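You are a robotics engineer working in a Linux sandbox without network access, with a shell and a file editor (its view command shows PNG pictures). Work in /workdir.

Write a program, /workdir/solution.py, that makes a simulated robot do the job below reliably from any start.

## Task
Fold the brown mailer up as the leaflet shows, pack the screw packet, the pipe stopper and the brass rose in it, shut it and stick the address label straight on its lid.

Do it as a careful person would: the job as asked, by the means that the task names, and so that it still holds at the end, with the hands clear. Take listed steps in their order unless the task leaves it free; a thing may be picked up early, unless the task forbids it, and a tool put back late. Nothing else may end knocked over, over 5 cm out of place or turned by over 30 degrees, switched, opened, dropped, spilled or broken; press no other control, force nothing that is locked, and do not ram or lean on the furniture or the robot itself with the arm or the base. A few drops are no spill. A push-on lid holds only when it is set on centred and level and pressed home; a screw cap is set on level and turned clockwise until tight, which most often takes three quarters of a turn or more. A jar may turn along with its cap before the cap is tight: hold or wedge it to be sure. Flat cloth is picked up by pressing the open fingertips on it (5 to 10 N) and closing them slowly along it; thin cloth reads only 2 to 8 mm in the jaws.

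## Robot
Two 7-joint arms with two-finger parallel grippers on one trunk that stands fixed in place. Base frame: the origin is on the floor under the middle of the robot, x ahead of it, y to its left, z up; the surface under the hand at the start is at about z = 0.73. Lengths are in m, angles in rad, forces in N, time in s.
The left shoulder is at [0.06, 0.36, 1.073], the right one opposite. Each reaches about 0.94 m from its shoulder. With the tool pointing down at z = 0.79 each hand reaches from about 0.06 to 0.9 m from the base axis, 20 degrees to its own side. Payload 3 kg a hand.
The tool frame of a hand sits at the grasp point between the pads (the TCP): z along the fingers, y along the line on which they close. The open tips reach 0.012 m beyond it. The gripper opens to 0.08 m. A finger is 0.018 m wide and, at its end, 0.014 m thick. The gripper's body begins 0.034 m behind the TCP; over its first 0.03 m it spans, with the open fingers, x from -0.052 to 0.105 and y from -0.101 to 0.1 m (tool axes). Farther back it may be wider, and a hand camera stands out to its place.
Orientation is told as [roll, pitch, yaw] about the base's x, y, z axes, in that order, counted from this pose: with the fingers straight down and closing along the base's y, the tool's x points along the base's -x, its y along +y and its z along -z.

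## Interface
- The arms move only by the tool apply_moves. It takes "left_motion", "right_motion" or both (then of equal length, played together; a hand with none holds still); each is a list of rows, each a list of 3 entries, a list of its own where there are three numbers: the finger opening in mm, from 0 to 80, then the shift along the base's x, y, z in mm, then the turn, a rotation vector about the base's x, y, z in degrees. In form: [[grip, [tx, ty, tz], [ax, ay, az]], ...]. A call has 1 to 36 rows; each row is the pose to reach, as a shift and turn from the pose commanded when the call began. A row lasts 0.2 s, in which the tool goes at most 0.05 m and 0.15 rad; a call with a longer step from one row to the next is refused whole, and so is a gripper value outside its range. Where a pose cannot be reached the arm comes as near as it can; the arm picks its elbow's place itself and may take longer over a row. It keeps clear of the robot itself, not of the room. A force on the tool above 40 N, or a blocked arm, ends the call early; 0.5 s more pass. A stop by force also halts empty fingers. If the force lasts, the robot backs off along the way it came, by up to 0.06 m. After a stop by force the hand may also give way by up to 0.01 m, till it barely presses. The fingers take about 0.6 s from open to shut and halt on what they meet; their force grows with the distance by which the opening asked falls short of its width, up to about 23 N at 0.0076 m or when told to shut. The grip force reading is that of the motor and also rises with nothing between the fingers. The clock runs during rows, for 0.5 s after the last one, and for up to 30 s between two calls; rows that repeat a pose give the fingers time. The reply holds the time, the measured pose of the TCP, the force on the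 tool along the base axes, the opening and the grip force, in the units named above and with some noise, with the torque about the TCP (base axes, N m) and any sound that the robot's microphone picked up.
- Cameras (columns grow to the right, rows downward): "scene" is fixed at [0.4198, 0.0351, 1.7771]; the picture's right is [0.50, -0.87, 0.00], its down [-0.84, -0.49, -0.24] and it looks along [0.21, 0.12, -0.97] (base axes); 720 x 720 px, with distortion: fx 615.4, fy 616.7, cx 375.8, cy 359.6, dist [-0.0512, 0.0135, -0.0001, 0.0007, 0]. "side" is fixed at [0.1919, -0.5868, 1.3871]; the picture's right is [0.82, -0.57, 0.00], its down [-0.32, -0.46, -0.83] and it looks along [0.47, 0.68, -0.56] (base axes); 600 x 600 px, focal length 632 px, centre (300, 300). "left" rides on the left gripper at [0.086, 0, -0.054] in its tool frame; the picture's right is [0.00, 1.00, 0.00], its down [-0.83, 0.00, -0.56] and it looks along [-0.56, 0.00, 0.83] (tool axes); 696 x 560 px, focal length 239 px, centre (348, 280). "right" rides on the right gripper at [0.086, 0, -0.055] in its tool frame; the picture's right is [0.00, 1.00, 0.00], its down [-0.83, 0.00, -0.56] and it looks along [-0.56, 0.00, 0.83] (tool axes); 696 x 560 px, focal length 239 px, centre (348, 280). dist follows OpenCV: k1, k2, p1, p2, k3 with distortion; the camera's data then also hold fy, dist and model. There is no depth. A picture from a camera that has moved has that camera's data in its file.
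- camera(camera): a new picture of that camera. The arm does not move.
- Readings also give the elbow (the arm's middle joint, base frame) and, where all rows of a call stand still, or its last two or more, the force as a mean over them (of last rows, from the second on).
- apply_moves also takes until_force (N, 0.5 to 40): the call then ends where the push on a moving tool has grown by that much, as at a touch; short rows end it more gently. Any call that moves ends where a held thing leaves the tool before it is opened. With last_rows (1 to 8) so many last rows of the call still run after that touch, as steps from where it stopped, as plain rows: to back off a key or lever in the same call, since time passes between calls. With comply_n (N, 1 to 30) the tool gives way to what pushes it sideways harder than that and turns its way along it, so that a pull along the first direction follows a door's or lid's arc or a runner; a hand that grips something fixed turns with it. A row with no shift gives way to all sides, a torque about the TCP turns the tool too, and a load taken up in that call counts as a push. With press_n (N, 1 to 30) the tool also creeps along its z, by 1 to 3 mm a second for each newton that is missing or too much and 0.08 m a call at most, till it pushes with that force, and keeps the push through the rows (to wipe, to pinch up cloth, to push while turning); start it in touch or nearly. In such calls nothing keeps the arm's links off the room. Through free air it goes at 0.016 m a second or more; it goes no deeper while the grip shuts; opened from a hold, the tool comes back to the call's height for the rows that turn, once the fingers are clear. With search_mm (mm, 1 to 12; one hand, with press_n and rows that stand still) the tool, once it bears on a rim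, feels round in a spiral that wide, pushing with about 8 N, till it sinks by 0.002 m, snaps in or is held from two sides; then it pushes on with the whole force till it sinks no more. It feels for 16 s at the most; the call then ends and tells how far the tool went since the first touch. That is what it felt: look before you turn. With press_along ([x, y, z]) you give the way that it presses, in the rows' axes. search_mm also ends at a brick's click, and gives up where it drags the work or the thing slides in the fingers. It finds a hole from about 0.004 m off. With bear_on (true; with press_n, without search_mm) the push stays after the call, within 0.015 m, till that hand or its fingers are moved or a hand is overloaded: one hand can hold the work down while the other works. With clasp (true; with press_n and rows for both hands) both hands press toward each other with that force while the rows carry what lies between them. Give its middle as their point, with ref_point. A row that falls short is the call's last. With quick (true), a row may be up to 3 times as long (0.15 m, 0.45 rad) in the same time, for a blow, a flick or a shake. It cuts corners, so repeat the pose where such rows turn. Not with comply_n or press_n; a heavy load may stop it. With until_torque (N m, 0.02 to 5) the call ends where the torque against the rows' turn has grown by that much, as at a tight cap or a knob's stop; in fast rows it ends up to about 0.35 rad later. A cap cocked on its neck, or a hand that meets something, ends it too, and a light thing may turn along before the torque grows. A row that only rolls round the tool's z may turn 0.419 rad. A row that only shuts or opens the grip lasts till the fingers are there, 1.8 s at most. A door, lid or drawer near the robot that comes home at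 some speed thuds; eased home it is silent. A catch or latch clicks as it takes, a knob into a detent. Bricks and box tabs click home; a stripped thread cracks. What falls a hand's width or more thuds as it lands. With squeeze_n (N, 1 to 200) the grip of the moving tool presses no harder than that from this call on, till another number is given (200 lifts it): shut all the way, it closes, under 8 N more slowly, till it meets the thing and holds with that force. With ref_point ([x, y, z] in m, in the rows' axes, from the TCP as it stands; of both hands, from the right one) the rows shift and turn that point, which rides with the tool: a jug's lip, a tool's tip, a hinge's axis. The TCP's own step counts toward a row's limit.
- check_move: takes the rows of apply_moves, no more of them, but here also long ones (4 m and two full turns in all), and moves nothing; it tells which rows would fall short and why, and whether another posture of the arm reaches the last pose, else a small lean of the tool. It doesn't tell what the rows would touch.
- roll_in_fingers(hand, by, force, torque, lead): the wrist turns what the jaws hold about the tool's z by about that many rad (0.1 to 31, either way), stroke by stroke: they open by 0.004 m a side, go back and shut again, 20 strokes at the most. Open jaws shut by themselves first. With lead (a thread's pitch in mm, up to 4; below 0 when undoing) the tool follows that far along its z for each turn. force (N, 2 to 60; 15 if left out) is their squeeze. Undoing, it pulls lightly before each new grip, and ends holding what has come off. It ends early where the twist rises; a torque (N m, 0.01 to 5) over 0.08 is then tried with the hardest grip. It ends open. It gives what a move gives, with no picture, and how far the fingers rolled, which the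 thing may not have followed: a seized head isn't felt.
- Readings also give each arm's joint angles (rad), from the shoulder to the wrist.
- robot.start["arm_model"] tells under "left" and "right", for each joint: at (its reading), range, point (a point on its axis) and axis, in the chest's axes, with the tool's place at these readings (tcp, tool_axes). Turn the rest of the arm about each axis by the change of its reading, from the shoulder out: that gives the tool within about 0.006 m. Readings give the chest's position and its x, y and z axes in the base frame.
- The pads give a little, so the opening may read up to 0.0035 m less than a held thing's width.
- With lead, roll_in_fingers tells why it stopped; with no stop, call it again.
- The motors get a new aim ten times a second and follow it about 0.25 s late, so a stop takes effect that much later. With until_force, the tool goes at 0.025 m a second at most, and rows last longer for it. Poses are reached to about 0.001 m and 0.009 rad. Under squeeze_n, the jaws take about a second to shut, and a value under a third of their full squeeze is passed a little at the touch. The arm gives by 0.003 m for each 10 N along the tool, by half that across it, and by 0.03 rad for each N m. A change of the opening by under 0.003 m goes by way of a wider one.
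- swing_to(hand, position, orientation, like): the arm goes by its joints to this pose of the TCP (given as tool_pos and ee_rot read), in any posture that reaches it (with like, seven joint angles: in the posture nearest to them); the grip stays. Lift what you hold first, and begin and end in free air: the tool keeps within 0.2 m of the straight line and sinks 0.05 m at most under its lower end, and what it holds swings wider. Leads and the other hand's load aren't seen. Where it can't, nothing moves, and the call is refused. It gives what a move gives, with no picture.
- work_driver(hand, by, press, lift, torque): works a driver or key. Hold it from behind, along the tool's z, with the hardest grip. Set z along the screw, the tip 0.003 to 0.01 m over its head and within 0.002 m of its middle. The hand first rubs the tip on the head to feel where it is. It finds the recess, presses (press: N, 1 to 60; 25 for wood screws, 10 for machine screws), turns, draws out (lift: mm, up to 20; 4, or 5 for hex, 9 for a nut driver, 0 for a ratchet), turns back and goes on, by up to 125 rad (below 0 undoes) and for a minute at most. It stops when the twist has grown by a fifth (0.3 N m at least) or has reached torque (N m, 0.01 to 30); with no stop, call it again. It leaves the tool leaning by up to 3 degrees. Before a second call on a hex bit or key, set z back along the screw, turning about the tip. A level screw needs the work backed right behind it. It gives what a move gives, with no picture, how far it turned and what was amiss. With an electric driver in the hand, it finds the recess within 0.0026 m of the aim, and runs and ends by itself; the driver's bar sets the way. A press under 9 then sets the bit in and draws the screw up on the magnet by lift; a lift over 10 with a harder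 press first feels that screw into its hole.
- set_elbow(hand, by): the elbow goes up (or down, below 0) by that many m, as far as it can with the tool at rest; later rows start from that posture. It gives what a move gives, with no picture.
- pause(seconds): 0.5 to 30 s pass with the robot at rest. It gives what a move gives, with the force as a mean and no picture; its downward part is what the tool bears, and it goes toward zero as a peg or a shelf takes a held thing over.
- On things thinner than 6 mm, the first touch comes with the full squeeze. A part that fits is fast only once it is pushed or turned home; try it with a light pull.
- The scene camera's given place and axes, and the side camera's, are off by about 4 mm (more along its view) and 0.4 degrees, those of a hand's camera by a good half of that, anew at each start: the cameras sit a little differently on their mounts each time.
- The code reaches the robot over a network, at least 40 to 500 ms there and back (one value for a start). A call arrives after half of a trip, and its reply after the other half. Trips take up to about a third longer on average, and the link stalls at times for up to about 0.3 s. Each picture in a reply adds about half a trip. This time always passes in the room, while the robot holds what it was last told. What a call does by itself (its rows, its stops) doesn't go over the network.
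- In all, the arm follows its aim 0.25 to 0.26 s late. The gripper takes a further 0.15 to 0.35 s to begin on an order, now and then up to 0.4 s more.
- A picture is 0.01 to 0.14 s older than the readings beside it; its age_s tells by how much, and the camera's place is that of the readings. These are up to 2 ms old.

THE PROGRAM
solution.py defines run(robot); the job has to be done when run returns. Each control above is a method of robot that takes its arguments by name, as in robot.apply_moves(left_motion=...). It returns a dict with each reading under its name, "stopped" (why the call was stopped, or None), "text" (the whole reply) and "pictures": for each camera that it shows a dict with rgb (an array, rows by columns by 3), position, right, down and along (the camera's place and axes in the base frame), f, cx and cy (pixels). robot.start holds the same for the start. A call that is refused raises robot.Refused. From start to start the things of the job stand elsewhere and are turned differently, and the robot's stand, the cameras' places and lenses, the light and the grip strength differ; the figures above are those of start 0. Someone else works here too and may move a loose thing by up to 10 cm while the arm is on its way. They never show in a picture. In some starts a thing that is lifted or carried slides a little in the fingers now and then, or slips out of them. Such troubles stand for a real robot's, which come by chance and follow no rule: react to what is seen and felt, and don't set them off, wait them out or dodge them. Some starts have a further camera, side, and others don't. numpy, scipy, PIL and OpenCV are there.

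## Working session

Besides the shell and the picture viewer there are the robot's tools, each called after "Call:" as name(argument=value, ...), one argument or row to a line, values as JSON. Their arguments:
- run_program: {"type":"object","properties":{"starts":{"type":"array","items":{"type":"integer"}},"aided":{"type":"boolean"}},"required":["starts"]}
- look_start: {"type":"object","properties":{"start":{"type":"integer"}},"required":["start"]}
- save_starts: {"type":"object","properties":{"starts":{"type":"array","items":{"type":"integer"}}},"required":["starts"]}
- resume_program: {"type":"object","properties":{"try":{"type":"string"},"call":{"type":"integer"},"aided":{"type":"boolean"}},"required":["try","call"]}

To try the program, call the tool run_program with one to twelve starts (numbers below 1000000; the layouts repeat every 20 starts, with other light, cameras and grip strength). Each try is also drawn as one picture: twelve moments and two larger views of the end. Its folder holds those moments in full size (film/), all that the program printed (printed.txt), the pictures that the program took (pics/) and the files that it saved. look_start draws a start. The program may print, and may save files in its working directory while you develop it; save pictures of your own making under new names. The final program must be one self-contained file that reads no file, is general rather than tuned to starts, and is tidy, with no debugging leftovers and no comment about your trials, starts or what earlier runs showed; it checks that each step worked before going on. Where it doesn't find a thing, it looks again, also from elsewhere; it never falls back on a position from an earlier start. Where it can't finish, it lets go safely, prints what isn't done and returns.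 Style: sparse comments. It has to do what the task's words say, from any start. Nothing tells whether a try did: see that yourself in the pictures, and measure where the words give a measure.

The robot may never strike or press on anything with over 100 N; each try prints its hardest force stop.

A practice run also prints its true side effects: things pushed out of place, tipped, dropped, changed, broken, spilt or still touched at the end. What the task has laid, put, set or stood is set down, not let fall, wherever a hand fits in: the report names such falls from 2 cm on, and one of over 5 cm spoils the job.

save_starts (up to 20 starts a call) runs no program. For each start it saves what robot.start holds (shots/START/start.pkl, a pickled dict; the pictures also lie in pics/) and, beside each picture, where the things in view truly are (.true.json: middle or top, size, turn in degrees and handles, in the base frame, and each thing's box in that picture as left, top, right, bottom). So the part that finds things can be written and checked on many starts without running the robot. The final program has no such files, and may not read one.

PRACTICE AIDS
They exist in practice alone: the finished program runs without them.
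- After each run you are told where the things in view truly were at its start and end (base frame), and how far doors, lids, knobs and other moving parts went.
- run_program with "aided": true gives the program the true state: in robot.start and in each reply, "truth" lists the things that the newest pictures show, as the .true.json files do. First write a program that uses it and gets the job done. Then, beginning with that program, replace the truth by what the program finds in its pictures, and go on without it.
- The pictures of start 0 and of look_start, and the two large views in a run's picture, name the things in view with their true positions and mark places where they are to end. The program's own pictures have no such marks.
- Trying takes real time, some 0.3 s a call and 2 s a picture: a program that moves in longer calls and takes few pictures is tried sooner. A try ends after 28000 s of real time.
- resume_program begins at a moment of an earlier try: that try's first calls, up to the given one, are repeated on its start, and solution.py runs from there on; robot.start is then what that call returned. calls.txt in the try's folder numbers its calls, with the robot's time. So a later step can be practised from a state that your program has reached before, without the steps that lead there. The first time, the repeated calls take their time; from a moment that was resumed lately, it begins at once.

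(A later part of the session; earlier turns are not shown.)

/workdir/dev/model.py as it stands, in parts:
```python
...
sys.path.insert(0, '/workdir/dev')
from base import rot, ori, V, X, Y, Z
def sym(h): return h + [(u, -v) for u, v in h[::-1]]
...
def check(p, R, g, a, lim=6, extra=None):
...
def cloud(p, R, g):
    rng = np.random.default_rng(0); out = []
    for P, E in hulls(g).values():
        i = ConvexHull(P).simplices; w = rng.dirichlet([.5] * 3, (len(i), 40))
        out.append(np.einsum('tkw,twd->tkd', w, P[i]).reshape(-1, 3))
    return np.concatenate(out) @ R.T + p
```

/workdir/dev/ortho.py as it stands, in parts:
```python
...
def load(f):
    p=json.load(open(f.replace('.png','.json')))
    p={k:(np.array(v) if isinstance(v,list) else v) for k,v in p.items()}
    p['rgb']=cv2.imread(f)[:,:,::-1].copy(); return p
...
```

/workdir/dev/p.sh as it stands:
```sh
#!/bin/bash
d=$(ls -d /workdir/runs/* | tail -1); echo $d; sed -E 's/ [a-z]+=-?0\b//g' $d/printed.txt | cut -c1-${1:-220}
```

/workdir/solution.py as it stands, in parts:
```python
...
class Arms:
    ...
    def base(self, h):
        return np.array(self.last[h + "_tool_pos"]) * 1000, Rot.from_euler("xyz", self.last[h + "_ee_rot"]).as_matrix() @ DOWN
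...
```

Call:
resume_program(
  try="035_start8",
  call=29,
  aided=true,
)

```text
start 8: the program ran to its end; ended at 169 s after 54 calls; force stops 0; side effects: none; picture: runs/036_start8/film.png
truly, at the start (base frame, m): brown mailer middle [0.438, -0.04, 0.743], turned -90.0 degrees; screw packet middle [0.523, 0.224, 0.75], turned -109.0 degrees; brown mailer inside top [0.442, -0.04, 0.745], turned -90.0 degrees; pipe stopper middle [0.415, 0.3, 0.75], turned -7.0 degrees; brass rose middle [0.649, 0.3, 0.75], turned -109.0 degrees; address label middle [0.493, -0.34, 0.817], turned -90.0 degrees; brown mailer left inner wall middle [0.438, 0.143, 0.743], turned to -0.0 degrees (shut 90.0, open 0.0); brown mailer right lid wing middle [0.599, -0.138, 0.743], turned to 0.0 degrees (shut 90.0, open 0.0); brown mailer left wall top middle [0.438, 0.111, 0.743], turned to -0.0 degrees (shut 90.0, open 0.0); brown mailer right back ear middle [0.518, -0.147, 0.743], turned to 0.0 degrees (shut 90.0, open 0.0); label feeder middle [0.554, -0.34, 0.779], turned -90.0 degrees; brown mailer left outer wall middle [0.438, 0.078, 0.743], turned to 0.0 degrees (shut 90.0, open 0.0); brown mailer lid middle [0.598, -0.04, 0.743], turned to -0.0 degrees (shut 90.0, open 0.0); brown mailer tuck flap middle [0.674, -0.04, 0.743], turned to -0.0 degrees (shut 90.0, open 0.0); brown mailer left back ear middle [0.518, 0.068, 0.743], turned to 0.0 degrees (shut 90.0, open 0.0); brown mailer back wall middle [0.519, -0.04, 0.743], turned to -0.0 degrees (shut 90.0, open 0.0)
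truly, at the end (base frame, m): brown mailer middle [0.444, -0.04, 0.744], turned -90.0 degrees; screw packet middle [0.523, 0.224, 0.75], turned -109.0 degrees; brown mailer inside top [0.448, -0.04, 0.745], turned -90.0 degrees; pipe stopper middle [0.415, 0.3, 0.75], turned -7.0 degrees; brass rose middle [0.649, 0.3, 0.75], turned -109.0 degrees; address label middle [0.493, -0.34, 0.817], turned -90.0 degrees; brown mailer left back ear middle [0.522, 0.068, 0.744], turned to 0.4 degrees (shut 90.0, open 0.0); brown mailer right lid wing middle [0.605, -0.119, 0.765], turned to 82.9 degrees (shut 90.0, open 0.0); brown mailer right back ear middle [0.524, -0.147, 0.744], turned to 0.0 degrees (shut 90.0, open 0.0); brown mailer left lid wing middle [0.603, 0.059, 0.744], turned to 0.3 degrees (shut 90.0, open 0.0); brown mailer back wall middle [0.525, -0.04, 0.743], turned to -0.0 degrees (shut 90.0, open 0.0); teal job board middle [0.513, -0.04, 0.736], turned -90.0 degrees; brown mailer left outer wall middle [0.443, 0.078, 0.744], turned to 0.3 degrees (shut 90.0, open 0.0); brown mailer lid middle [0.604, -0.039, 0.743], turned to 0.0 degrees (shut 90.0, open 0.0); brown mailer left wall top middle [0.442, 0.11, 0.744], turned to -0.5 degrees (shut 90.0, open 0.0); brown mailer right wall top middle [0.445, -0.191, 0.743], turned to -0.0 degrees (shut 90.0, open 0.0)
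truly, parts that move: brown mailer left inner wall turns from 90 (shut) to 0 (open) degrees: -0 at the start, -0 to 0.6 on the way, 0.4 at the end; brown mailer right lid wing turns from 90 (shut) to 0 (open) degrees: 0 at the start, 0 to 155.5 on the way, 82.9 at the end; brown mailer left wall top turns from 90 (shut) to 0 (open) degrees: -0 at the start, -0.5 to -0 on the way, -0.5 at the end; brown mailer right back ear turns from 90 (shut) to 0 (open) degrees: 0 at the start, 0 to 0 on the way, 0 at the end; brown mailer left outer wall turns from 90 (shut) to 0 (open) degrees: 0 at the start, 0 to 0.3 on the way, 0.3 at the end; brown mailer lid turns from 90 (shut) to 0 (open) degrees: -0 at the start, -0 to -0 on the way, 0 at the end; brown mailer tuck flap turns from 90 (shut) to 0 (open) degrees: -0 at the start, -0 to 0.1 on the way, 0 at the end; brown mailer left back ear turns from 90 (shut) to 0 (open) degrees: 0 at the start, 0 to 0.4 on the way, 0.4 at the end
   T: fw=79 lbe=0 lfe=-4 liw=0 low=0 lwt=-0 rfe=-4 row=0 rwt=0 box [442.0, -41.0, 744.0] yaw 1.0 tilt 0
pry 1.2 t=77.8 | r at [255.2, -41.2, 34.6] c [255.1, -41.2, 34.3] F [1.0, -0.7, 0.9] w 0.0
   T: bw=-0 lbe=0 liw=0 llw=0 low=0 lwt=-0 l=0 rlw=0 tf=0 box [-1.0, 1.0, 1.0] yaw 0.0 tilt 0
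   T: bw=0 lbe=0 liw=0 llw=0 low=0 lwt=-0 l=0 rlw=0 tf=0 box [-1.0, 1.0, 1.0] yaw 0.0 tilt 0
top t=90.0 | l at [86.5, 63.4, 5.5] c [84.8, 62.9, -4.0] F [-1.9, -0.4, 21.6] w 76.3 | r at [199.3, -42.5, 37.2] c [200.0, -42.0, 37.3] F [0.6, 0.9, -0.1] w 0.0
   T: bw=0 lbe=0 llw=0 low=0 lwt=-0 l=0 rbe=0 rlw=0 tf=-0 box [1.0, 0.0, 1.0] yaw 0.0 tilt 0
   T: bw=-0 lbe=0 llw=0 low=0 lwt=-0 l=-0 rlw=0 tf=0 box [1.0, 0.0, 1.0] yaw 0.0 tilt 0
pry 1.4 t=119.4 | r at [169.7, -123.3, 33.5] c [169.5, -122.7, 33.2] F [1.2, -3.5, 1.0] w 0.0
   T: bw=-0 lbe=0 liw=0 llw=0 low=0 lwt=-0 l=0 rbe=0 rlw=38 box [1.0, 0.0, 1.0] yaw 0.0 tilt 0
   T: bw=-0 lbe=0 liw=0 llw=0 low=0 lwt=-0 l=0 rbe=0 rlw=14 box [1.0, 0.0, 1.0] yaw 0.0 tilt 0
top t=132.4 | l at [76.9, 70.3, 5.6] c [76.0, 72.3, -3.9] F [-3.6, 1.3, 22.2] w 76.2 | r at [170.4, -51.6, 19.3] c [171.0, -51.3, 19.3] F [0.0, -0.2, 1.5] w 0.0
   T: bw=-0 lbe=0 llw=0 low=0 lwt=-0 l=0 rbe=0 rlw=155 tf=0 box [1.0, 0.0, 1.0] yaw 0.0 tilt 0
   T: bw=-0 lbe=0 lfe=-4 llw=0 low=0 lwt=-0 l=0 rbe=0 rlw=83 box [1.0, 0.0, 2.0] yaw 0.0 tilt 0
SHORT t=141.9 | l at [57.4, 112.3, 134.6] c [20.0, 200.0, 150.0] F [-0.8, 0.4, -0.7] w 76.1 | r at [129.5, -150.9, 134.3] c [20.0, -200.0, 150.0] F [-0.6, 0.5, 0.2] w 0.0 right hand out of reach, approached as far as the arm can: row 9 (row 9: joint 7 at its end (1 is at the shoulder); short by 0.008 m and 0.122 rad)
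SHORT t=144.1 | l at [88.6, 99.0, 123.4] c [171.0, 139.0, 90.0] F [0.2, 0.7, 0.4] w 0.0 | r at [132.8, -142.0, 129.9] c [78.0, -36.0, 90.0] F [0.0, 1.0, -0.3] w 76.1 right hand out of reach, approached as far as the arm can: row 1 (row 1: joint 2, 7 at its end (1 is at the shoulder); short by 0.028 m and 0.017 rad)
ABORT t=167.8 | l at [87.1, 73.1, 48.7] c [87.3, 72.9, 48.6] F [-0.9, 1.0, 0.3] w 0.0 | r at [132.7, -143.9, 33.1] c [132.8, -143.9, 33.2] F [-0.3, -0.1, -0.3] w 76.1 STOP row 11 (left hand): the arm was blocked (arm near the other arm); the commanded
   T: bw=-0 lbe=0 llw=0 low=0 lwt=-0 l=0 rbe=0 rlw=83 rwt=-0 box [0.0, 0.0, 2.0] yaw 0.0 tilt 0
```

```bash
cd /workdir && dev/p.sh 200
```

```text
/workdir/runs/036_start8
   T: fw=79 lfe=-4 rfe=-4 box [442.0, -41.0, 744.0] yaw 1.0 tilt 0
pry 1.2 t=77.8 | r at [255.2, -41.2, 34.6] c [255.1, -41.2, 34.3] F [1.0, -0.7, 0.9] w 0.0
   T: box [-1.0, 1.0, 1.0] yaw 0.0 tilt 0
   T: box [-1.0, 1.0, 1.0] yaw 0.0 tilt 0
top t=90.0 | l at [86.5, 63.4, 5.5] c [84.8, 62.9, -4.0] F [-1.9, -0.4, 21.6] w 76.3 | r at [199.3, -42.5, 37.2] c [200.0, -42.0, 37.3] F [0.6, 0.9, -0.1] w 0.0
   T: box [1.0, 0.0, 1.0] yaw 0.0 tilt 0
   T: box [1.0, 0.0, 1.0] yaw 0.0 tilt 0
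pry 1.4 t=119.4 | r at [169.7, -123.3, 33.5] c [169.5, -122.7, 33.2] F [1.2, -3.5, 1.0] w 0.0
   T: rlw=38 box [1.0, 0.0, 1.0] yaw 0.0 tilt 0
   T: rlw=14 box [1.0, 0.0, 1.0] yaw 0.0 tilt 0
top t=132.4 | l at [76.9, 70.3, 5.6] c [76.0, 72.3, -3.9] F [-3.6, 1.3, 22.2] w 76.2 | r at [170.4, -51.6, 19.3] c [171.0, -51.3, 19.3] F [0.0, -0.2, 1.5] w 0.0
   T: rlw=155 box [1.0, 0.0, 1.0] yaw 0.0 tilt 0
   T: lfe=-4 rlw=83 box [1.0, 0.0, 2.0] yaw 0.0 tilt 0
SHORT t=141.9 | l at [57.4, 112.3, 134.6] c [20.0, 200.0, 150.0] F [-0.8, 0.4, -0.7] w 76.1 | r at [129.5, -150.9, 134.3] c [20.0, -200.0, 150.0] F [-0.6, 0.5, 0.2] w 0.0 right hand out of reach, appr
SHORT t=144.1 | l at [88.6, 99.0, 123.4] c [171.0, 139.0, 90.0] F [0.2, 0.7, 0.4] w 0.0 | r at [132.8, -142.0, 129.9] c [78.0, -36.0, 90.0] F [0.0, 1.0, -0.3] w 76.1 right hand out of reach, approache
ABORT t=167.8 | l at [87.1, 73.1, 48.7] c [87.3, 72.9, 48.6] F [-0.9, 1.0, 0.3] w 0.0 | r at [132.7, -143.9, 33.1] c [132.8, -143.9, 33.2] F [-0.3, -0.1, -0.3] w 76.1 STOP row 11 (left hand): the arm 
   T: rlw=83 box [0.0, 0.0, 2.0] yaw 0.0 tilt 0
```

```bash
cd /workdir && cp dev/base.py dev/base_old.py && sed -i 's/from base import/from base_old import/' dev/model.py && cat > dev/base.py <<'E'
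import math
import numpy as np, cv2
from scipy.spatial.transform import Rotation as Rot

X, Y, Z = np.eye(3)
DOWN = np.diag([-1.0, 1.0, -1.0])
TIP = 12.0
HANDS = ("left", "right")
SIDE = {"left": 1, "right": -1}
OTHER = {"left": "right", "right": "left"}


def V(*a):
    return np.array(a, float)


def cs(deg):
    return math.cos(math.radians(deg)), math.sin(math.radians(deg))


def rot(axis, deg):
    return Rot.from_rotvec(np.asarray(axis, float) * math.radians(deg)).as_matrix()


def ori(yaw=0, du=0, dv=0):
    """A hand's attitude: its yaw, and the wrist's lean toward +u and +v."""
    return V(yaw, du, dv)


def mat(o):
    return Rot.from_euler("XYZ", [-o[2], o[1], o[0]], degrees=True).as_matrix() @ DOWN


def out(h, lean=0, du=0):
    """Jaws closing along u, camera on the outside."""
    return ori(-90 * SIDE[h], du, lean * SIDE[h])


class Trouble(Exception):
    pass


class Arms:
    """Moves the fingertips in the mailer's frame (mm): u toward the lid, v left, z up from the board."""

    def __init__(self, robot):
        self.robot, self.last = robot, robot.start
        self.O, self.F = V(0, 0, 742), np.eye(3)
        self.aim, self.yaw, self.grip = {}, {}, {}
        for h in HANDS:
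            self.aim[h] = self.measured(h)
            q = self.last[h + "_joint angles"]
            self.yaw[h] = math.degrees(q[0] + q[2] - q[6])
            self.grip[h] = min(80.0, self.width(h))

    def frame(self, x, y, yaw):
        self.O, self.F = V(x, y, self.O[2]), rot(Z, yaw)

    def measured(self, h):
        R = Rot.from_euler("xyz", self.last[h + "_ee_rot"]).as_matrix() @ DOWN
        return 1000 * np.array(self.last[h + "_tool_pos"]), R

    def local(self, h, p, R):
        a = Rot.from_matrix(self.F.T @ R @ DOWN).as_euler("XYZ", degrees=True)
        yaw = a[2] + 360 * round((self.yaw[h] - a[2]) / 360)
        return self.F.T @ (p + R[:, 2] * TIP - self.O), ori(yaw, a[1], -a[0])

    def at(self, h):
        return self.local(h, *self.measured(h))[0]

    def cmd(self, h):
        return self.local(h, *self.aim[h])[0]

    def attitude(self, h):
        return self.local(h, *self.aim[h])[1]

    def force(self, h):
        return self.F.T @ np.array(self.last[h + "_contact_force"])

    def width(self, h):
        return 1000 * self.last[h + "_gripper_width"]

    def sync(self, h):
        """Takes the aim from the readings, allowing for the arm's give."""
        p, R = self.measured(h)
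        f, z = np.array(self.last[h + "_contact_force"]), R[:, 2]
        if Rot.from_matrix(R @ self.aim[h][1].T).magnitude() < 0.04:
            R = self.aim[h][1]
        self.aim[h] = p - 0.15 * (f + z * (f @ z)), R
        q = self.last[h + "_joint angles"]
        self.yaw[h] = math.degrees(q[0] + q[2] - q[6])

    def rows(self, ways, step, turn):
        """Cuts waypoints (place[, attitude[, opening]]; None keeps a value) into rows."""
        now = {h: (*self.local(h, *self.aim[h]), self.grip[h]) for h in ways}
        rows = {h: [] for h in ways}
        for k in range(max(map(len, ways.values()))):
            to, n = {}, 1
            for h, way in ways.items():
                w = way[k] if k < len(way) else ()
                w = (w if isinstance(w, tuple) else (w,)) + (None,) * 3
                to[h] = [a if b is None else b for a, b in zip(now[h], w)]
                angle = np.linalg.norm(to[h][1] - now[h][1])
                n = max(n, math.ceil(np.linalg.norm(to[h][0] - now[h][0]) / step - 1e-6), math.ceil(angle / turn - 1e-6))
            for h in ways:
                for t in np.arange(1, n + 1) / n:
                    p, o = (a + (b - a) * t for a, b in zip(now[h][:2], to[h]))
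                    R = self.F @ mat(o)
                    rows[h].append((self.O + self.F @ p - R[:, 2] * TIP, R, to[h][2], o[0]))
            now = to
        return rows

    def go(self, ways, step=40, turn=7.5, hold=0, **how):
        rows = self.rows({h: w if isinstance(w, list) else [w] for h, w in ways.items()}, step, turn)
        for r in rows.values():
            r += [r[-1]] * hold
        if "press_along" in how:
            how["press_along"] = (self.F @ how["press_along"]).tolist()
        for k in range(0, len(r), 36):
            motion = {}
            for h in rows:
                p0, R0 = self.aim[h]
                motion[h + "_motion"] = [[float(g), (p - p0).tolist(), Rot.from_matrix(R @ R0.T).as_rotvec(degrees=True).tolist()]
                                         for p, R, g, _ in rows[h][k:k + 36]]
            self.last = self.robot.apply_moves(**motion, **how)
            for h in rows:
                p, R, self.grip[h], self.yaw[h] = rows[h][k:k + 36][-1]
                self.aim[h] = p, R
            stop = self.last["stopped"]
            for h in HANDS if stop else rows if "press_n" in how else ():
                self.sync(h)
            if stop and "until_force" in how and "changed by" in stop:
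                return True
            if stop or any(np.linalg.norm(self.measured(h)[0] - self.aim[h][0]) > 22 for h in rows):
                raise Trouble(stop or "a pose was out of reach")
        return False
E
cat > dev/dbg.py <<'E'
def show(A, tag, *hs):
    s = f"{tag} t={A.last['clock']:.0f}"
    for h in hs or HANDS:
        s += f" | {h[0]} {np.round(A.at(h),1).tolist()} d {np.round(A.cmd(h) - A.at(h)).astype(int).tolist()} F {np.round(A.force(h),1).tolist()} w {A.width(h):.0f}"
    if A.last["stopped"]: s += " STOP " + str(A.last["stopped"])[11:90]
    extra = [l[:150] for l in A.last["text"].split("\n") if not l.startswith(("clock", "left_", "right_", "chest", "left joints", "right joints", "stop"))]
    print(s.replace(", ", ","), *extra)
KNOWN = {}
def truth(A, *cams):
    T = {}
    for c in cams:
        for t in A.robot.camera(camera=c).get("truth", []): T[t["name"]] = t
    s = ""
    for n, t in sorted(T.items()):
        k = "".join(w[0] for w in n.split()[2:])
        if "now" in t and abs(t["now"] - KNOWN.get(k, 0)) > 1.5: s += f" {k}={t['now']:.0f}"; KNOWN[k] = t["now"]
    m = T.get("brown mailer")
    if m: s += f" box {np.round(A.F.T @ (np.array(m['centre']) * 1000 - A.O)).astype(int).tolist()} y{m['yaw']+90:.0f} t{m['tilt']}"
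    print("   T:" + s.replace(", ", ","))
    return T
def find(A, *cams):
    T = truth(A, *cams)
    m = T.get("brown mailer")
    if m:
        ax = [t["axis"] for n, t in T.items() if n.endswith(("front wall", "back wall"))]
        A.frame(m["centre"][0] * 1000, m["centre"][1] * 1000, math.degrees(math.atan(-ax[0][0] / ax[0][1])) if ax else m["yaw"] + 90)
    return T
def run(robot):
    A = Arms(robot)
    try: main(A)
    except Trouble as e:
        print("TROUBLE", str(e)[:200]); show(A, "ABORT"); truth(A, "side", "scene")
E
cat > dev/s1.py <<'E'
def ease(p, o=None, g=None, zs=(22, 12, 6, 3, 1, 0)):
    return [(p + Z * z, o, g) for z in zs]
def press(A, h, spot, o, g=76, push=27):
    A.go({h: ease(V(*spot, 8), o, g, (25, 12, 5, 2))})
    A.go({h: V(*spot, 2)}, step=1.5, hold=1)
    A.go({h: A.cmd(h) + (A.force(h) - Z * push) * V(0.25, 0.25, 0.36)}, step=2, hold=1)
def release(A, h, *to):
    A.go({h: [A.at(h) + Z * 3, A.at(h) + Z * 25, *to]})
def park(A, *hs):
    A.go({h: [V(*A.cmd(h)[:2], max(130, A.cmd(h)[2])), (V(20, 200 * SIDE[h], 150), out(h))] for h in hs})
class Flap:
    def __init__(self, hinge, n, length, half):
        self.H, self.n, self.L, self.half = V(*hinge, 0), V(*n, 0), length, half
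    def tip(self, a, lap=12):
        c, s = cs(a)
        if a <= 90: return self.H + self.n * (self.L * c + 1.5 * s + self.half) + Z * (1.5 + self.L * s - lap)
        r = self.L - 12
        return self.H + self.n * (r * c + 1.5 * s + self.half) + Z * (1.5 + r * s - 1.5 * c)
def pry(A, h, f, o, top=34, N=9):
    R = mat(o)
    low = 9 * abs(R[2, 0]) + 14 * abs(R[2, 1])
    p = f.H + f.n * (f.L + f.half + 2.5) + Z * low
    A.go({h: ease(p + Z * 1.8, o, 0)}, hold=1)
    for _ in range(8):
        z = A.at(h)[2] - low
        if z < 1.55: break
        A.go({h: A.cmd(h) - Z * min(0.7, (z - 1.1) * 0.6)}, step=0.35, hold=1)
    p = A.cmd(h); p[2] = (p[2] + low + z) / 2
    A.go({h: [p] * 8}, press_n=N, press_along=-f.n); show(A, f"seat {z:.1f}", h)
    p = A.cmd(h)
    way = [p + f.L * (f.n * (c - 1) + Z * s) for c, s in (cs(top * k) for k in (.02, .06, .11, .18, .27, .38, .5, .62, .73, .83, .92, 1))]
    A.go({h: [p] * 4 + way}, press_n=N, press_along=-f.n); show(A, f"pry", h)
def raise_flap(A, name, h, f, o, spot, oh, to, oend=None):
    k = OTHER[h]
    A.go({h: (f.H + f.n * (f.L + f.half + 3) + Z * 90, o, 0), k: (V(*spot, 90), oh, 76)})
    press(A, k, spot, oh)
    for _ in range(4):
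        pry(A, h, f, o); truth(A, h)
        p = f.H + f.n * (f.L + f.half + 4)
        A.go({h: [p + Z * 35, p + Z * 20]}, step=20, hold=1); T = find(A, h)
        if T["brown mailer " + name]["now"] > 4: break
    A.go({h: ease(p + Z * 3.5, zs=(8, 4, 1.5, 0))})
    A.go({h: [f.tip(12, 10)] * 5 + [f.tip(a, 10) for a in range(15, 58, 3)]}, press_n=5, press_along=-f.n)
    A.go({h: [(f.tip(a), oend if a > 90 else None) for a in range(65, to + 1, 5)]}, step=6, hold=1); show(A, "top", h); truth(A, h)
    A.go({h: [f.tip(a) for a in range(to - 10, 40, -15)] + [f.tip(40) + f.n * 6 + Z * 50]}, step=15)
    release(A, k, V(*spot, 90)); find(A, h)
def front(A):
    f = Flap((-51.4, -28), (-1, 0), 59, 14)
    raise_flap(A, "front wall", "right", f, out("right", 8), (58, 50), out("left", 17), 90)
    A.go({"left": (V(3, 172, 60), out("left", 15)), "right": f.tip(30) + f.n * 4})
    press(A, "left", (3, 172), out("left", 15), 70, 25)
    A.go({"right": [f.tip(a) for a in list(range(35, 91, 5)) + list(range(100, 141, 10))]}, step=10)
    A.go({"right": A.cmd("right") + V(3, 0, -12)}, step=3, hold=1); show(A, "press", "right"); truth(A, "right")
    A.go({"right": [f.tip(a) for a in (140, 120, 100, 80)] + [V(-90, -28, 90)]}, step=15); release(A, "left", V(3, 172, 90)); find(A, "right")
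def tuck(A):
    raise_flap(A, "tuck flap", "right", Flap((210, -42), (1, 0), 52.5, 9), ori(0), (86, 62), out("left", 17), 120, ori(-15))
def wing(A, h):
    s = SIDE[h]
    park(A, "left", "right")
    f = Flap((171, 77 * s), (0, s), 51, 9)
    if s < 0: raise_flap(A, "right lid wing", h, f, ori(-90), (78, 72), out("left", 20), 160, ori(-100))
    else: raise_flap(A, "left lid wing", h, f, ori(-90), (78, -36), out("right", 10), 160)
def back(A):
    T = lambda b, d: V(51.4 + 58.9 * cs(b)[0] + 99.7 * cs(d)[0], -20, 1.5 + 58.9 * cs(b)[1] + 99.7 * cs(d)[1] + 10)
    o = out("right", 0)
    A.go({"right": (V(218, -20, 90), o, 64), "left": (V(3, 172, 90), out("left", 15))})
    press(A, "left", (3, 172), out("left", 15), 70, 25)
    A.go({"right": ease(V(218, -20, 12)) + [(T(0, 0), o, 40), (None, o, 0)]}, hold=4); show(A, "pinch", "right"); truth(A, "right")
    A.go({"right": [T(a, a) + V(*cs(a), 0)[[0, 2, 1]] * min(2, a / 10) for a in range(4, 81, 4)]}, hold=1); show(A, "up"); truth(A, "left", "side")
    A.go({"right": [T(a, a) for a in range(72, 7, -8)]}, hold=1); show(A, "down", "right"); truth(A, "left")
    release(A, "left", V(3, 172, 90), (V(-24, 55, 90), ori(0, -4)))
    press(A, "left", (-24, 55), ori(0, -4), 76, 25)
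    for bs in ((12, 18, 24, 30), range(36, 91, 6), range(96, 141, 4), (143, 146)):
        A.go({"right": [T(b, 8 + b / 20) for b in bs]}, hold=1); show(A, f"z{bs[-1]}"); truth(A, "right", "side")
    A.go({"right": [T(b, 15) for b in range(140, 79, -6)] + [(None, None, 50)]}, hold=3); show(A, "rest", "right")
    A.go({"right": A.cmd("right") + Z * 70}); release(A, "left", V(-24, 55, 100)); park(A, "left", "right"); find(A, "side", "scene")
def main(A):
    find(A, "right")
    tuck(A); wing(A, "right"); wing(A, "left"); park(A, "left", "right"); find(A, "scene", "side"); back(A)
E
cat > dev/mk.sh <<'E'
#!/bin/bash
cd /workdir; cat dev/base.py dev/dbg.py dev/s1.py "$@" > solution.py; python3 -m py_compile solution.py
E
chmod +x dev/mk.sh; dev/mk.sh; cat > dev/hh.py <<'E'
import sys; sys.path.insert(0,'/workdir/dev')
import model
from model import frames
exec(open('/workdir/dev/base.py').read()); exec(open('/workdir/dev/s1.py').read())
from scipy.spatial import cKDTree
def hh(a,b): return round(cKDTree(model.cloud(a[0],mat(a[1]),a[2])).query(model.cloud(b[0],mat(b[1]),b[2]))[0].min(),1)
def ck(p,o,g,a,lim=3,skip='tip'): return ' '.join(w for w in model.check(p,mat(o),g,a,lim).split() if not (skip and skip in w))
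E
python3 - <<'E'
exec(open('/workdir/dev/hh.py').read())
T = lambda b, d: V(51.4 + 58.9 * cs(b)[0] + 99.7 * cs(d)[0], -20, 1.5 + 58.9 * cs(b)[1] + 99.7 * cs(d)[1] + 10)
H=(V(-24,55,3.5),ori(0,-4),76)
for b in (8,60,100,115,130,146):
    d=8+b/20; a=dict(front=79,back=b,lid=d-b,tuck=90-d,wingL=88,wingR=88)
    print(b,ck(*H,a,5),'|',ck(T(b,d),out('right'),3,a,5,'tuck'),'|',hh(H,(T(b,d),out('right'),3)))
E
```

```text
8  |  | 95.1
60  |  | 76.1
100  |  | 41.7
115  |  | 31.7
130  |  | 18.4
146  |  | 3.0
```

```bash
cd /workdir && sed -i 's/99.7 \* cs(d)\[0\], -20,/99.7 * cs(d)[0], -26,/; s/V(218, -20,/V(218, -26,/g; s/o = out("right", 0)/o = out("right", 8)/; s/(-24, 55/(-24, 68/g' dev/s1.py && dev/mk.sh
```

```text
(no output)
```

Call:
resume_program(
  try="035_start8",
  call=29,
  aided=true,
)

```text
start 8: the program ran to its end; ended at 64 s after 4 calls; force stops 0; side effects: none; picture: runs/037_start8/film.png
truly, at the start (base frame, m): brown mailer middle [0.438, -0.04, 0.743], turned -90.0 degrees; screw packet middle [0.523, 0.224, 0.75], turned -109.0 degrees; brown mailer inside top [0.442, -0.04, 0.745], turned -90.0 degrees; pipe stopper middle [0.415, 0.3, 0.75], turned -7.0 degrees; brass rose middle [0.649, 0.3, 0.75], turned -109.0 degrees; address label middle [0.493, -0.34, 0.817], turned -90.0 degrees; brown mailer left inner wall middle [0.438, 0.143, 0.743], turned to -0.0 degrees (shut 90.0, open 0.0); brown mailer right lid wing middle [0.599, -0.138, 0.743], turned to 0.0 degrees (shut 90.0, open 0.0); brown mailer left wall top middle [0.438, 0.111, 0.743], turned to -0.0 degrees (shut 90.0, open 0.0); brown mailer right back ear middle [0.518, -0.147, 0.743], turned to 0.0 degrees (shut 90.0, open 0.0); label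 feeder middle [0.554, -0.34, 0.779], turned -90.0 degrees; brown mailer left outer wall middle [0.438, 0.078, 0.743], turned to 0.0 degrees (shut 90.0, open 0.0); brown mailer lid middle [0.598, -0.04, 0.743], turned to -0.0 degrees (shut 90.0, open 0.0); brown mailer tuck flap middle [0.674, -0.04, 0.743], turned to -0.0 degrees (shut 90.0, open 0.0); brown mailer left back ear middle [0.518, 0.068, 0.743], turned to 0.0 degrees (shut 90.0, open 0.0); brown mailer back wall middle [0.519, -0.04, 0.743], turned to -0.0 degrees (shut 90.0, open 0.0)
truly, at the end (base frame, m): brown mailer middle [0.442, -0.041, 0.744], turned -89.0 degrees; screw packet middle [0.523, 0.224, 0.75], turned -109.0 degrees; brown mailer inside top [0.446, -0.041, 0.745], turned -89.0 degrees; pipe stopper middle [0.415, 0.3, 0.75], turned -7.0 degrees; brass rose middle [0.649, 0.3, 0.75], turned -109.0 degrees; address label middle [0.493, -0.34, 0.817], turned -90.0 degrees; brown mailer left back ear middle [0.521, 0.067, 0.744], turned to 0.3 degrees (shut 90.0, open 0.0); brown mailer left outer wall middle [0.441, 0.077, 0.744], turned to 0.0 degrees (shut 90.0, open 0.0); brown mailer back wall middle [0.524, -0.04, 0.744], turned to 0.0 degrees (shut 90.0, open 0.0); brown mailer lid middle [0.603, -0.039, 0.744], turned to 0.0 degrees (shut 90.0, open 0.0); brown mailer left wall top middle [0.441, 0.11, 0.744], turned to -0.5 degrees (shut 90.0, open 0.0); teal job board middle [0.513, -0.04, 0.736], turned -90.0 degrees; brown mailer right lid wing middle [0.604, -0.137, 0.744], turned to 0.0 degrees (shut 90.0, open 0.0); brown mailer right back ear middle [0.523, -0.147, 0.743], turned to 0.0 degrees (shut 90.0, open 0.0); brown mailer left inner wall middle [0.44, 0.142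, 0.743], turned to 0.5 degrees (shut 90.0, open 0.0); brown mailer left front ear middle [0.382, 0.066, 0.771], turned to -4.4 degrees (shut 90.0, open 0.0)
truly, parts that move: brown mailer left inner wall turns from 90 (shut) to 0 (open) degrees: -0 at the start, -0 to 0.5 on the way, 0.5 at the end; brown mailer right lid wing turns from 90 (shut) to 0 (open) degrees: 0 at the start, 0 to 0 on the way, 0 at the end; brown mailer left wall top turns from 90 (shut) to 0 (open) degrees: -0 at the start, -0.5 to -0 on the way, -0.5 at the end; brown mailer right back ear turns from 90 (shut) to 0 (open) degrees: 0 at the start, 0 to 0 on the way, 0 at the end; brown mailer left outer wall turns from 90 (shut) to 0 (open) degrees: 0 at the start, 0 to 0 on the way, 0 at the end; brown mailer lid turns from 90 (shut) to 0 (open) degrees: -0 at the start, -0 to -0 on the way, 0 at the end; brown mailer tuck flap turns from 90 (shut) to 0 (open) degrees: -0 at the start, -0 to -0 on the way, -0 at the end; brown mailer left back ear turns from 90 (shut) to 0 (open) degrees: 0 at the start, 0 to 0.3 on the way, 0.3 at the end
   T: fw=79 lfe=-4 rfe=-4 box [442,-41,2] y1 t0
TROUBLE a pose was out of reach
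ABORT t=63 | l [50.2,113.8,90.3] d [13,-23,0] F [-0.2,0.4,-0.4] w 76 | r [118.5,-34.3,90.9] d [60,-4,-1] F [0.0,0.1,-0.1] w 0 left hand out of reach, approached as far as the arm can: row 28 (row 28: joint 7 at its end (1 is at the shoulder); short by 0.003 m and 0.157 rad)
   T: box [0,0,2] y1 t0
```

```bash
cd /workdir && dev/p.sh 200 | head -60
```

```text
/workdir/runs/037_start8
   T: fw=79 lfe=-4 rfe=-4 box [442,-41,2] y1 t0
TROUBLE a pose was out of reach
ABORT t=63 | l [50.2,113.8,90.3] d [13,-23,0] F [-0.2,0.4,-0.4] w 76 | r [118.5,-34.3,90.9] d [60,-4,-1] F [0.0,0.1,-0.1] w 0 left hand out of reach, approached as far as the arm can: row 28 (row 28: 
   T: box [0,0,2] y1 t0
```

```bash
cd /workdir && python3 - <<'E'
import pickle,numpy as np
s=pickle.load(open('shots/8/start.pkl','rb'))
for h in ('left','right'):
    m=s['arm_model'][h]; print(h,s[h+'_tool_pos'],s[h+'_ee_rot'])
    for k,v in m.items():
        if k=='joints':
            for j in v: print('  ',j)
        else: print(k,v)
E
```

```text
left [0.457, 0.2794, 1.0347] [0.0, 0.0, 0.0]
at [0.08622, -0.39235, 0.11135, 2.57715, 0.05219, 0.95504, 0.15952]
range [[-2.86234, 2.86234], [-1.72788, 1.72788], [-2.86234, 2.86234], [0.10472, 3.03687], [-2.86234, 2.86234], [-0.57596, 3.12414], [-3.64774, 2.07694]]
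point [[0.06, 0.36, 0.0], [0.06, 0.36, 0.0], [-0.0604, 0.3704, 0.292], [0.0143, 0.3547, 0.3233], [0.3702, 0.2933, 0.1688], [0.3702, 0.2933, 0.1688], [0.457, 0.2793, 0.0618]]
axis [[0.0, 0.0, -1.0], [0.0861, 0.9963, 0.0], [0.3809, -0.0329, -0.924], [0.1879, 0.9813, 0.0425], [-0.8061, 0.1294, 0.5775], [0.1585, 0.9874, 0.0], [0.0, 0.0, 1.0]]
slides [False, False, False, False, False, False, False]
tcp [0.4571, 0.2793, -0.0382]
tool_axes [[-1.0, -0.0005, 0.0], [-0.0005, 1.0, 0.0], [0.0, 0.0, -1.0]]
right [0.6116, -0.1663, 1.0758] [0.0, 0.0, 0.0]
at [0.24801, 0.10681, 0.09303, 1.92196, -0.011, 1.11317, 0.34488]
range [[-2.86234, 2.86234], [-1.72788, 1.72788], [-2.86234, 2.86234], [0.10472, 3.03687], [-2.86234, 2.86234], [-0.57596, 3.12414], [-3.64774, 2.07694]]
point [[0.06, -0.36, 0.0], [0.06, -0.36, 0.0], [0.0926, -0.3517, 0.3142], [0.1699, -0.3243, 0.3054], [0.5287, -0.1962, 0.2098], [0.5287, -0.1962, 0.2098], [0.6115, -0.1664, 0.1028]]
axis [[0.0, 0.0, 1.0], [-0.2454, 0.9694, 0.0], [0.1033, 0.0262, 0.9943], [-0.3339, 0.9426, 0.0099], [0.8442, 0.3037, -0.4417], [-0.3385, 0.941, 0.0], [0.0, 0.0, -1.0]]
slides [False, False, False, False, False, False, False]
tcp [0.6115, -0.1664, 0.0028]
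tool_axes [[-1.0, -0.0004, 0.0], [-0.0004, 1.0, 0.0], [0.0, 0.0, -1.0]]
```

```bash
cd /workdir && python3 - <<'E'
s=open('dev/base.py').read()
s=s.replace('''            q = self.last[h + "_joint angles"]
            self.yaw[h] = math.degrees(q[0] + q[2] - q[6])
            self.grip''','''            self.sync(h)
            self.grip''')
s=s.replace("self.yaw[h] = math.degrees(q[0] + q[2] - q[6])","self.yaw[h] = -SIDE[h] * math.degrees(q[0] + q[2] - q[6])")
open('dev/base.py','w').write(s)
E
dev/mk.sh
```

```text
(no output)
```

Call:
resume_program(
  try="035_start8",
  call=29,
  aided=true,
)

```text
start 8: the program ran to its end; ended at 258 s after 98 calls; force stops 1, the hardest at 40 N; side effects: parcel is still touched; parcel flap is still touched; parcel left side is still touched; picture: runs/038_start8/film.png
truly, at the start (base frame, m): brown mailer middle [0.438, -0.04, 0.743], turned -90.0 degrees; screw packet middle [0.523, 0.224, 0.75], turned -109.0 degrees; brown mailer inside top [0.442, -0.04, 0.745], turned -90.0 degrees; pipe stopper middle [0.415, 0.3, 0.75], turned -7.0 degrees; brass rose middle [0.649, 0.3, 0.75], turned -109.0 degrees; address label middle [0.493, -0.34, 0.817], turned -90.0 degrees; brown mailer left inner wall middle [0.438, 0.143, 0.743], turned to -0.0 degrees (shut 90.0, open 0.0); brown mailer right lid wing middle [0.599, -0.138, 0.743], turned to 0.0 degrees (shut 90.0, open 0.0); brown mailer left wall top middle [0.438, 0.111, 0.743], turned to -0.0 degrees (shut 90.0, open 0.0); brown mailer right back ear middle [0.518, -0.147, 0.743], turned to 0.0 degrees (shut 90.0, open 0.0); label feeder middle [0.554, -0.34, 0.779], turned -90.0 degrees; brown mailer left outer wall middle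 [0.438, 0.078, 0.743], turned to 0.0 degrees (shut 90.0, open 0.0); brown mailer lid middle [0.598, -0.04, 0.743], turned to -0.0 degrees (shut 90.0, open 0.0); brown mailer tuck flap middle [0.674, -0.04, 0.743], turned to -0.0 degrees (shut 90.0, open 0.0); brown mailer left back ear middle [0.518, 0.068, 0.743], turned to 0.0 degrees (shut 90.0, open 0.0); brown mailer back wall middle [0.519, -0.04, 0.743], turned to -0.0 degrees (shut 90.0, open 0.0)
truly, at the end (base frame, m): brown mailer middle [0.412, -0.038, 0.743], turned -92.0 degrees; screw packet middle [0.523, 0.224, 0.75], turned -109.0 degrees; brown mailer inside top [0.416, -0.038, 0.745], turned -92.0 degrees; pipe stopper middle [0.415, 0.3, 0.75], turned -7.0 degrees; brass rose middle [0.649, 0.3, 0.75], turned -109.0 degrees; address label middle [0.494, -0.34, 0.817], turned -90.0 degrees; brown mailer tuck flap middle [0.572, -0.042, 0.866], turned to 32.5 degrees (shut 90.0, open 0.0); brown mailer left outer wall middle [0.416, 0.08, 0.743], turned to 0.0 degrees (shut 90.0, open 0.0); brown mailer lid middle [0.547, -0.042, 0.797], turned to 48.7 degrees (shut 90.0, open 0.0); brown mailer left front ear middle [0.356, 0.071, 0.771], turned to -4.3 degrees (shut 90.0, open 0.0); brown mailer right lid wing middle [0.526, -0.12, 0.809], turned to 85.7 degrees (shut 90.0, open 0.0); brown mailer left back ear middle [0.494, 0.067, 0.749], turned to 1.1 degrees (shut 90.0, open 0.0); brown mailer left wall top middle [0.416, 0.113, 0.743], turned to 0.1 degrees (shut 90.0, open 0.0); brown mailer front wall middle [0.355, -0.036, 0.772], turned to 78.2 degrees (shut 90.0, open 0.0); brown mailer back wall middle [0.493, -0.04, 0.749], turned to 10.7 degrees (shut 90.0, open 0.0); brown mailer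 left inner wall middle [0.417, 0.145, 0.744], turned to 0.3 degrees (shut 90.0, open 0.0)
truly, parts that move: brown mailer left inner wall turns from 90 (shut) to 0 (open) degrees: -0 at the start, -0 to 1 on the way, 0.3 at the end; brown mailer right lid wing turns from 90 (shut) to 0 (open) degrees: 0 at the start, 0 to 160.9 on the way, 85.7 at the end; brown mailer left wall top turns from 90 (shut) to 0 (open) degrees: -0 at the start, -0.6 to 0.2 on the way, 0.1 at the end; brown mailer right back ear turns from 90 (shut) to 0 (open) degrees: 0 at the start, 0 to 0.1 on the way, 0.1 at the end; brown mailer left outer wall turns from 90 (shut) to 0 (open) degrees: 0 at the start, -1 to 0.4 on the way, 0 at the end; brown mailer lid turns from 90 (shut) to 0 (open) degrees: -0 at the start, -0.8 to 61.3 on the way, 48.7 at the end; brown mailer tuck flap turns from 90 (shut) to 0 (open) degrees: -0 at the start, -0 to 122.9 on the way, 32.5 at the end; brown mailer left back ear turns from 90 (shut) to 0 (open) degrees: 0 at the start, 0 to 1.1 on the way, 1.1 at the end
4 box [442,-41,2] y1 t0
seat 1.1 t=75 | r [271.8,-43.8,3.0] d [-1,0,0] F [6.6,-3.2,-1.0] w 0
pry t=79 | r [258.1,-41.4,31.2] d [0,0,0] F [-0.0,-0.5,0.4] w 0
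   T: box [0,1,1] y0 t0
   T: box [0,1,1] y0 t0
seat 1.2 t=86 | r [270.4,-44.3,2.2] d [-1,0,0] F [7.4,-1.4,-0.8] w 0
pry t=90 | r [261.1,-42.4,30.6] d [0,0,0] F [0.1,0.1,0.2] w 0
   T: tf=2 box [-1,1,1] y-1 t0
   T: box [-1,0,1] y0 t0
seat 0.9 t=100 | r [271.2,-42.8,2.4] d [-1,0,0] F [9.1,-1.5,-0.8] w 0
pry t=104 | r [264.5,-42.3,31.3] d [-1,0,0] F [7.2,-1.1,-0.2] w 0
   T: l=3 tf=26 box [-1,1,2] y-1 t0
   T: l=0 tf=8 box [-1,1,1] y-1 t0
top t=117 | r [199.9,-41.2,36.9] d [0,-1,0] F [3.9,-1.8,0.5] w 0
   T: tf=123 box [0,0,2] y-1 t0
   T: tf=64 box [0,0,1] y-1 t0
seat 1.3 t=142 | r [171.3,-134.7,0.7] d [0,1,0] F [2.9,-8.3,0.8] w 0
pry t=146 | r [170.4,-126.0,29.5] d [0,1,-1] F [1.3,-5.1,2.3] w 0
   T: rlw=34 box [2,0,1] y0 t0
   T: rlw=12 box [2,0,1] y0 t0
top t=161 | r [170.7,-49.9,16.5] d [0,0,0] F [0.8,-0.8,0.9] w 0
   T: rlw=161 box [0,0,1] y0 t0
   T: rlw=86 box [0,1,1] y0 t0
seat 1.4 t=186 | l [171.9,134.9,1.0] d [0,-1,0] F [2.8,8.4,0.4] w 0
pry t=190 | l [171.6,125.3,30.0] d [0,-1,-1] F [0.7,7.4,2.8] w 0
   T: llw=35 box [1,-1,1] y-1 t0
   T: llw=13 box [1,-1,1] y-1 t0
top t=205 | l [170.4,49.7,15.0] d [1,0,1] F [-0.2,0.5,0.9] w 0
   T: llw=162 box [0,1,1] y-1 t0
   T: llw=86 box [0,0,1] y-1 t0
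   T: box [0,0,1] y-1 t0
pinch t=228 | r [210.9,-26.1,13.1] d [-1,0,-2] F [2.5,-0.7,2.7] w 3
   T: tf=90 box [1,0,1] y-1 t0
up t=233 | l [3.8,171.6,5.1] d [-1,0,-8] F [-2.2,0.7,21.4] w 70 | r [79.9,-26.8,170.1] d [-1,1,0] F [1.5,-0.7,-0.4] w 3
   T: bw=74 l=8 tf=8 box [0,0,3] y-1 t0
down t=237 | r [208.7,-27.2,33.7] d [0,1,0] F [3.6,-2.2,1.5] w 3
   T: bw=8 l=-1 tf=83 box [0,1,2] y-1 t0
z30 t=250 | l [-23.8,67.4,3.4] d [0,1,-9] F [-5.5,5.4,23.2] w 76 | r [202.1,-26.0,59.2] d [-1,0,-2] F [3.6,-0.6,1.6] w 3
   T: tf=73 box [-1,1,1] y-1 t0
z90 t=254 | l [-24.9,67.1,3.5] d [1,1,-9] F [-7.0,3.8,22.7] w 76 | r [154.3,-29.1,100.2] d [-6,3,-8] F [8.4,-5.9,12.4] w 3
   T: l=61 tf=31 box [-3,0,1] y-2 t0
TROUBLE stopped in row 9 (right hand): the force on the tool passed its limit at 40 N (the readings are from after the stop); the commanded pose is now the measured one
ABORT t=257 | l [-24.1,67.1,3.9] d [0,0,-1] F [0.4,-0.5,2.5] w 76 | r [128.5,-28.3,106.2] d [-1,0,0] F [0.9,0.0,1.4] w 3 STOP row 9 (right hand): the force on the tool passed its limit at 40 N (the reading
   T: bw=10 l=49 tf=32 box [-31,0,1] y-2 t0
```

```bash
cd /workdir && awk '$2>212 && $2<224' runs/038_start8/calls.txt | tr '\n' ';'
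python3 - <<'E'
s=open('dev/s1.py').read()
i=s.index('    A.go({h: ease(p + Z * 1.8'); j=s.index('    way = [p + f.L')
s=s[:i]+'''    def seat():
        for _ in range(6):
            z = A.at(h)[2] - low
            if z < 1.55: break
            A.go({h: A.cmd(h) - Z * min(0.7, (z - 1.1) * 0.6)}, step=0.35, hold=1)
        return z
    A.go({h: ease(p + Z * 1.8, o, 0)}, hold=1)
    z = seat()
    A.go({h: [A.cmd(h)] * 5}, press_n=3, press_along=-f.n); show(A, f"seat {z:.1f}", h)
    z = seat(); print(f"   {z:.1f}")
    p = A.cmd(h)
'''+s[j:]
s=s.replace("A.go({h: [p] * 4 + way}","A.go({h: [p] * 7 + way}")
i=s.index('def back(A)')
s=s[:i]+'''def back(A):
    T = lambda b, d: V(51.4 + 58.9 * cs(b)[0] + 99.7 * cs(d)[0], -26, 1.5 + 58.9 * cs(b)[1] + 99.7 * cs(d)[1])
    def G(b, d, du=0, more=0):
        return T(b, d) + V(cs(d)[0], 0, cs(d)[1]) * more + V(cs(du)[1], 0, cs(du)[0]) * 10, out("right", 8, du)
    f = Flap((210, -26), (1, 0), 52.5, 9)
    A.go({"right": (f.tip(50) + Z * 50, ori(0), 0), "left": (V(3, 172, 90), out("left", 15))})
    press(A, "left", (3, 172), out("left", 15), 70, 25)
    A.go({"right": [f.tip(a) for a in range(50, 171, 8)] + [f.tip(a) for a in (150, 130, 110, 90, 75)] + [f.tip(75) + Z * 50]}, step=10); truth(A, "right")
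    o = out("right", 8)
    A.go({"right": [(V(210, -26, 90), o, 64)] + ease(V(210, -26, 12)) + [(*G(0, 0), 40), (None, o, 0)]}, hold=4); show(A, "pinch", "right"); truth(A, "right")
    A.go({"right": [G(a, a, -a / 3, min(2, a / 10)) for a in range(4, 81, 4)]}, hold=1); show(A, "up"); truth(A, "left", "side")
    A.go({"right": [G(a, a, (15 - a) / 3) for a in range(72, 15, -8)]}, hold=1); show(A, "down", "right"); truth(A, "left")
    release(A, "left", V(3, 172, 90), (V(-24, 68, 90), ori(0, -4)))
    press(A, "left", (-24, 68), ori(0, -4), 76, 25)
    for bs in ((20, 26, 32), (38, 44, 50), range(56, 91, 6), range(96, 141, 4), (143, 146)):
        A.go({"right": [G(b, 15) for b in bs]}, hold=1); show(A, f"z{bs[-1]}"); S = truth(A, "right", "side", "scene")
        if KNOWN["l"] > 5: return
    A.go({"right": [G(b, 15) for b in range(140, 79, -6)] + [(None, None, 50)]}, hold=3); show(A, "rest", "right")
    A.go({"right": A.cmd("right") + Z * 70}); release(A, "left", V(-24, 68, 100)); park(A, "left", "right"); find(A, "side", "scene")
def main(A):
    find(A, "scene", "side"); back(A)
'''
open('dev/s1.py','w').write(s)
E
dev/mk.sh
```

```text
101 213.8 s apply_moves;102 214.1 s camera;103 214.7 s camera;104 217.8 s apply_moves;105 219.6 s apply_moves;106 221.8 s apply_moves;107 223.4 s apply_moves;
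```

Call:
resume_program(
  try="038_start8",
  call=101,
  aided=true,
)

```text
start 8: the program crashed; ended at 255 s after 23 calls; force stops 1, the hardest at 42 N; side effects: parcel is still touched; parcel left side is still touched; picture: runs/039_start8/film.png
truly, at the start (base frame, m): brown mailer middle [0.438, -0.04, 0.743], turned -90.0 degrees; screw packet middle [0.523, 0.224, 0.75], turned -109.0 degrees; brown mailer inside top [0.442, -0.04, 0.745], turned -90.0 degrees; pipe stopper middle [0.415, 0.3, 0.75], turned -7.0 degrees; brass rose middle [0.649, 0.3, 0.75], turned -109.0 degrees; address label middle [0.493, -0.34, 0.817], turned -90.0 degrees; brown mailer left inner wall middle [0.438, 0.143, 0.743], turned to -0.0 degrees (shut 90.0, open 0.0); brown mailer right lid wing middle [0.599, -0.138, 0.743], turned to 0.0 degrees (shut 90.0, open 0.0); brown mailer left wall top middle [0.438, 0.111, 0.743], turned to -0.0 degrees (shut 90.0, open 0.0); brown mailer right back ear middle [0.518, -0.147, 0.743], turned to 0.0 degrees (shut 90.0, open 0.0); label feeder middle [0.554, -0.34, 0.779], turned -90.0 degrees; brown mailer left outer wall middle [0.438, 0.078, 0.743], turned to 0.0 degrees (shut 90.0, open 0.0); brown mailer lid middle [0.598, -0.04, 0.743], turned to -0.0 degrees (shut 90.0, open 0.0); brown mailer tuck flap middle [0.674, -0.04, 0.743], turned to -0.0 degrees (shut 90.0, open 0.0); brown mailer left back ear middle [0.518, 0.068, 0.743], turned to 0.0 degrees (shut 90.0, open 0.0); brown mailer back wall middle [0.519, -0.04, 0.743], turned to -0.0 degrees (shut 90.0, open 0.0)
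truly, at the end (base frame, m): brown mailer middle [0.423, -0.044, 0.743], turned -91.0 degrees; screw packet middle [0.523, 0.224, 0.75], turned -109.0 degrees; brown mailer inside top [0.427, -0.044, 0.745], turned -91.0 degrees; pipe stopper middle [0.415, 0.3, 0.75], turned -7.0 degrees; brass rose middle [0.649, 0.3, 0.75], turned -109.0 degrees; address label middle [0.493, -0.34, 0.817], turned -90.0 degrees; brown mailer left outer wall middle [0.425, 0.074, 0.743], turned to 0.0 degrees (shut 90.0, open 0.0); brown mailer left front ear middle [0.358, 0.065, 0.767], turned to -4.3 degrees (shut 90.0, open 0.0); brown mailer front wall middle [0.358, -0.042, 0.769], turned to 61.7 degrees (shut 90.0, open 0.0); brown mailer left wall top middle [0.425, 0.107, 0.743], turned to 0.0 degrees (shut 90.0, open 0.0); brown mailer tuck flap middle [0.659, -0.048, 0.744], turned to 0.1 degrees (shut 90.0, open 0.0); brown mailer lid middle [0.583, -0.046, 0.744], turned to 0.0 degrees (shut 90.0, open 0.0); brown mailer left back ear middle [0.504, 0.063, 0.744], turned to 0.3 degrees (shut 90.0, open 0.0); brown mailer right lid wing middle [0.582, -0.145, 0.744], turned to 0.0 degrees (shut 90.0, open 0.0); brown mailer left inner wall middle [0.426, 0.139, 0.744], turned to 0.5 degrees (shut 90.0, open 0.0); brown mailer back wall middle [0.504, -0.045, 0.743], turned to -0.0 degrees (shut 90.0, open 0.0)
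truly, parts that move: brown mailer left inner wall turns from 90 (shut) to 0 (open) degrees: -0 at the start, -0 to 0.5 on the way, 0.5 at the end; brown mailer right lid wing turns from 90 (shut) to 0 (open) degrees: 0 at the start, 0 to 0 on the way, 0 at the end; brown mailer left wall top turns from 90 (shut) to 0 (open) degrees: -0 at the start, -0.5 to -0 on the way, 0 at the end; brown mailer right back ear turns from 90 (shut) to 0 (open) degrees: 0 at the start, -0.1 to 0 on the way, 0 at the end; brown mailer left outer wall turns from 90 (shut) to 0 (open) degrees: 0 at the start, 0 to 0.1 on the way, 0 at the end; brown mailer lid turns from 90 (shut) to 0 (open) degrees: -0 at the start, -0 to 0.1 on the way, 0 at the end; brown mailer tuck flap turns from 90 (shut) to 0 (open) degrees: -0 at the start, -0 to 0.5 on the way, 0.1 at the end; brown mailer left back ear turns from 90 (shut) to 0 (open) degrees: 0 at the start, 0 to 0.3 on the way, 0.3 at the end
   T: fw=62 lfe=-4 rfe=-4 box [423,-44,2] y-1 t0
   T: box [0,0,1] y-1 t0
pinch t=232 | r [212.7,-29.2,12.0] d [-3,3,-1] F [0.5,0.0,0.0] w 0
   T: box [0,0,1] y-1 t0
up t=238 | l [5.9,174.5,5.0] d [-2,-2,-10] F [1.7,0.7,26.1] w 69 | r [75.3,-27.5,169.5] d [0,2,-1] F [-0.0,1.2,-0.2] w 0
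   T: box [0,0,1] y-1 t0
down t=241 | r [206.6,-29.9,54.0] d [-3,4,1] F [0.0,-1.1,-0.1] w 0
   T: box [0,0,1] y-1 t0
z32 t=254 | l [-22.2,69.6,3.5] d [-2,-2,-10] F [-4.6,2.3,19.6] w 75 | r [199.9,-29.3,68.4] d [-2,3,0] F [0.1,0.6,0.0] w 0
   T: box [0,0,1] y-1 t0
Traceback (most recent call last):
  File "solution.py", line 165, in run
    try: main(A)
         ~~~~^^^
  File "solution.py", line 253, in main
    find(A, "scene", "side"); back(A)
                              ~~~~^^^
  File "solution.py", line 249, in back
    if KNOWN["l"] > 5: return
       ~~~~~^^^^^
KeyError: 'l'
```

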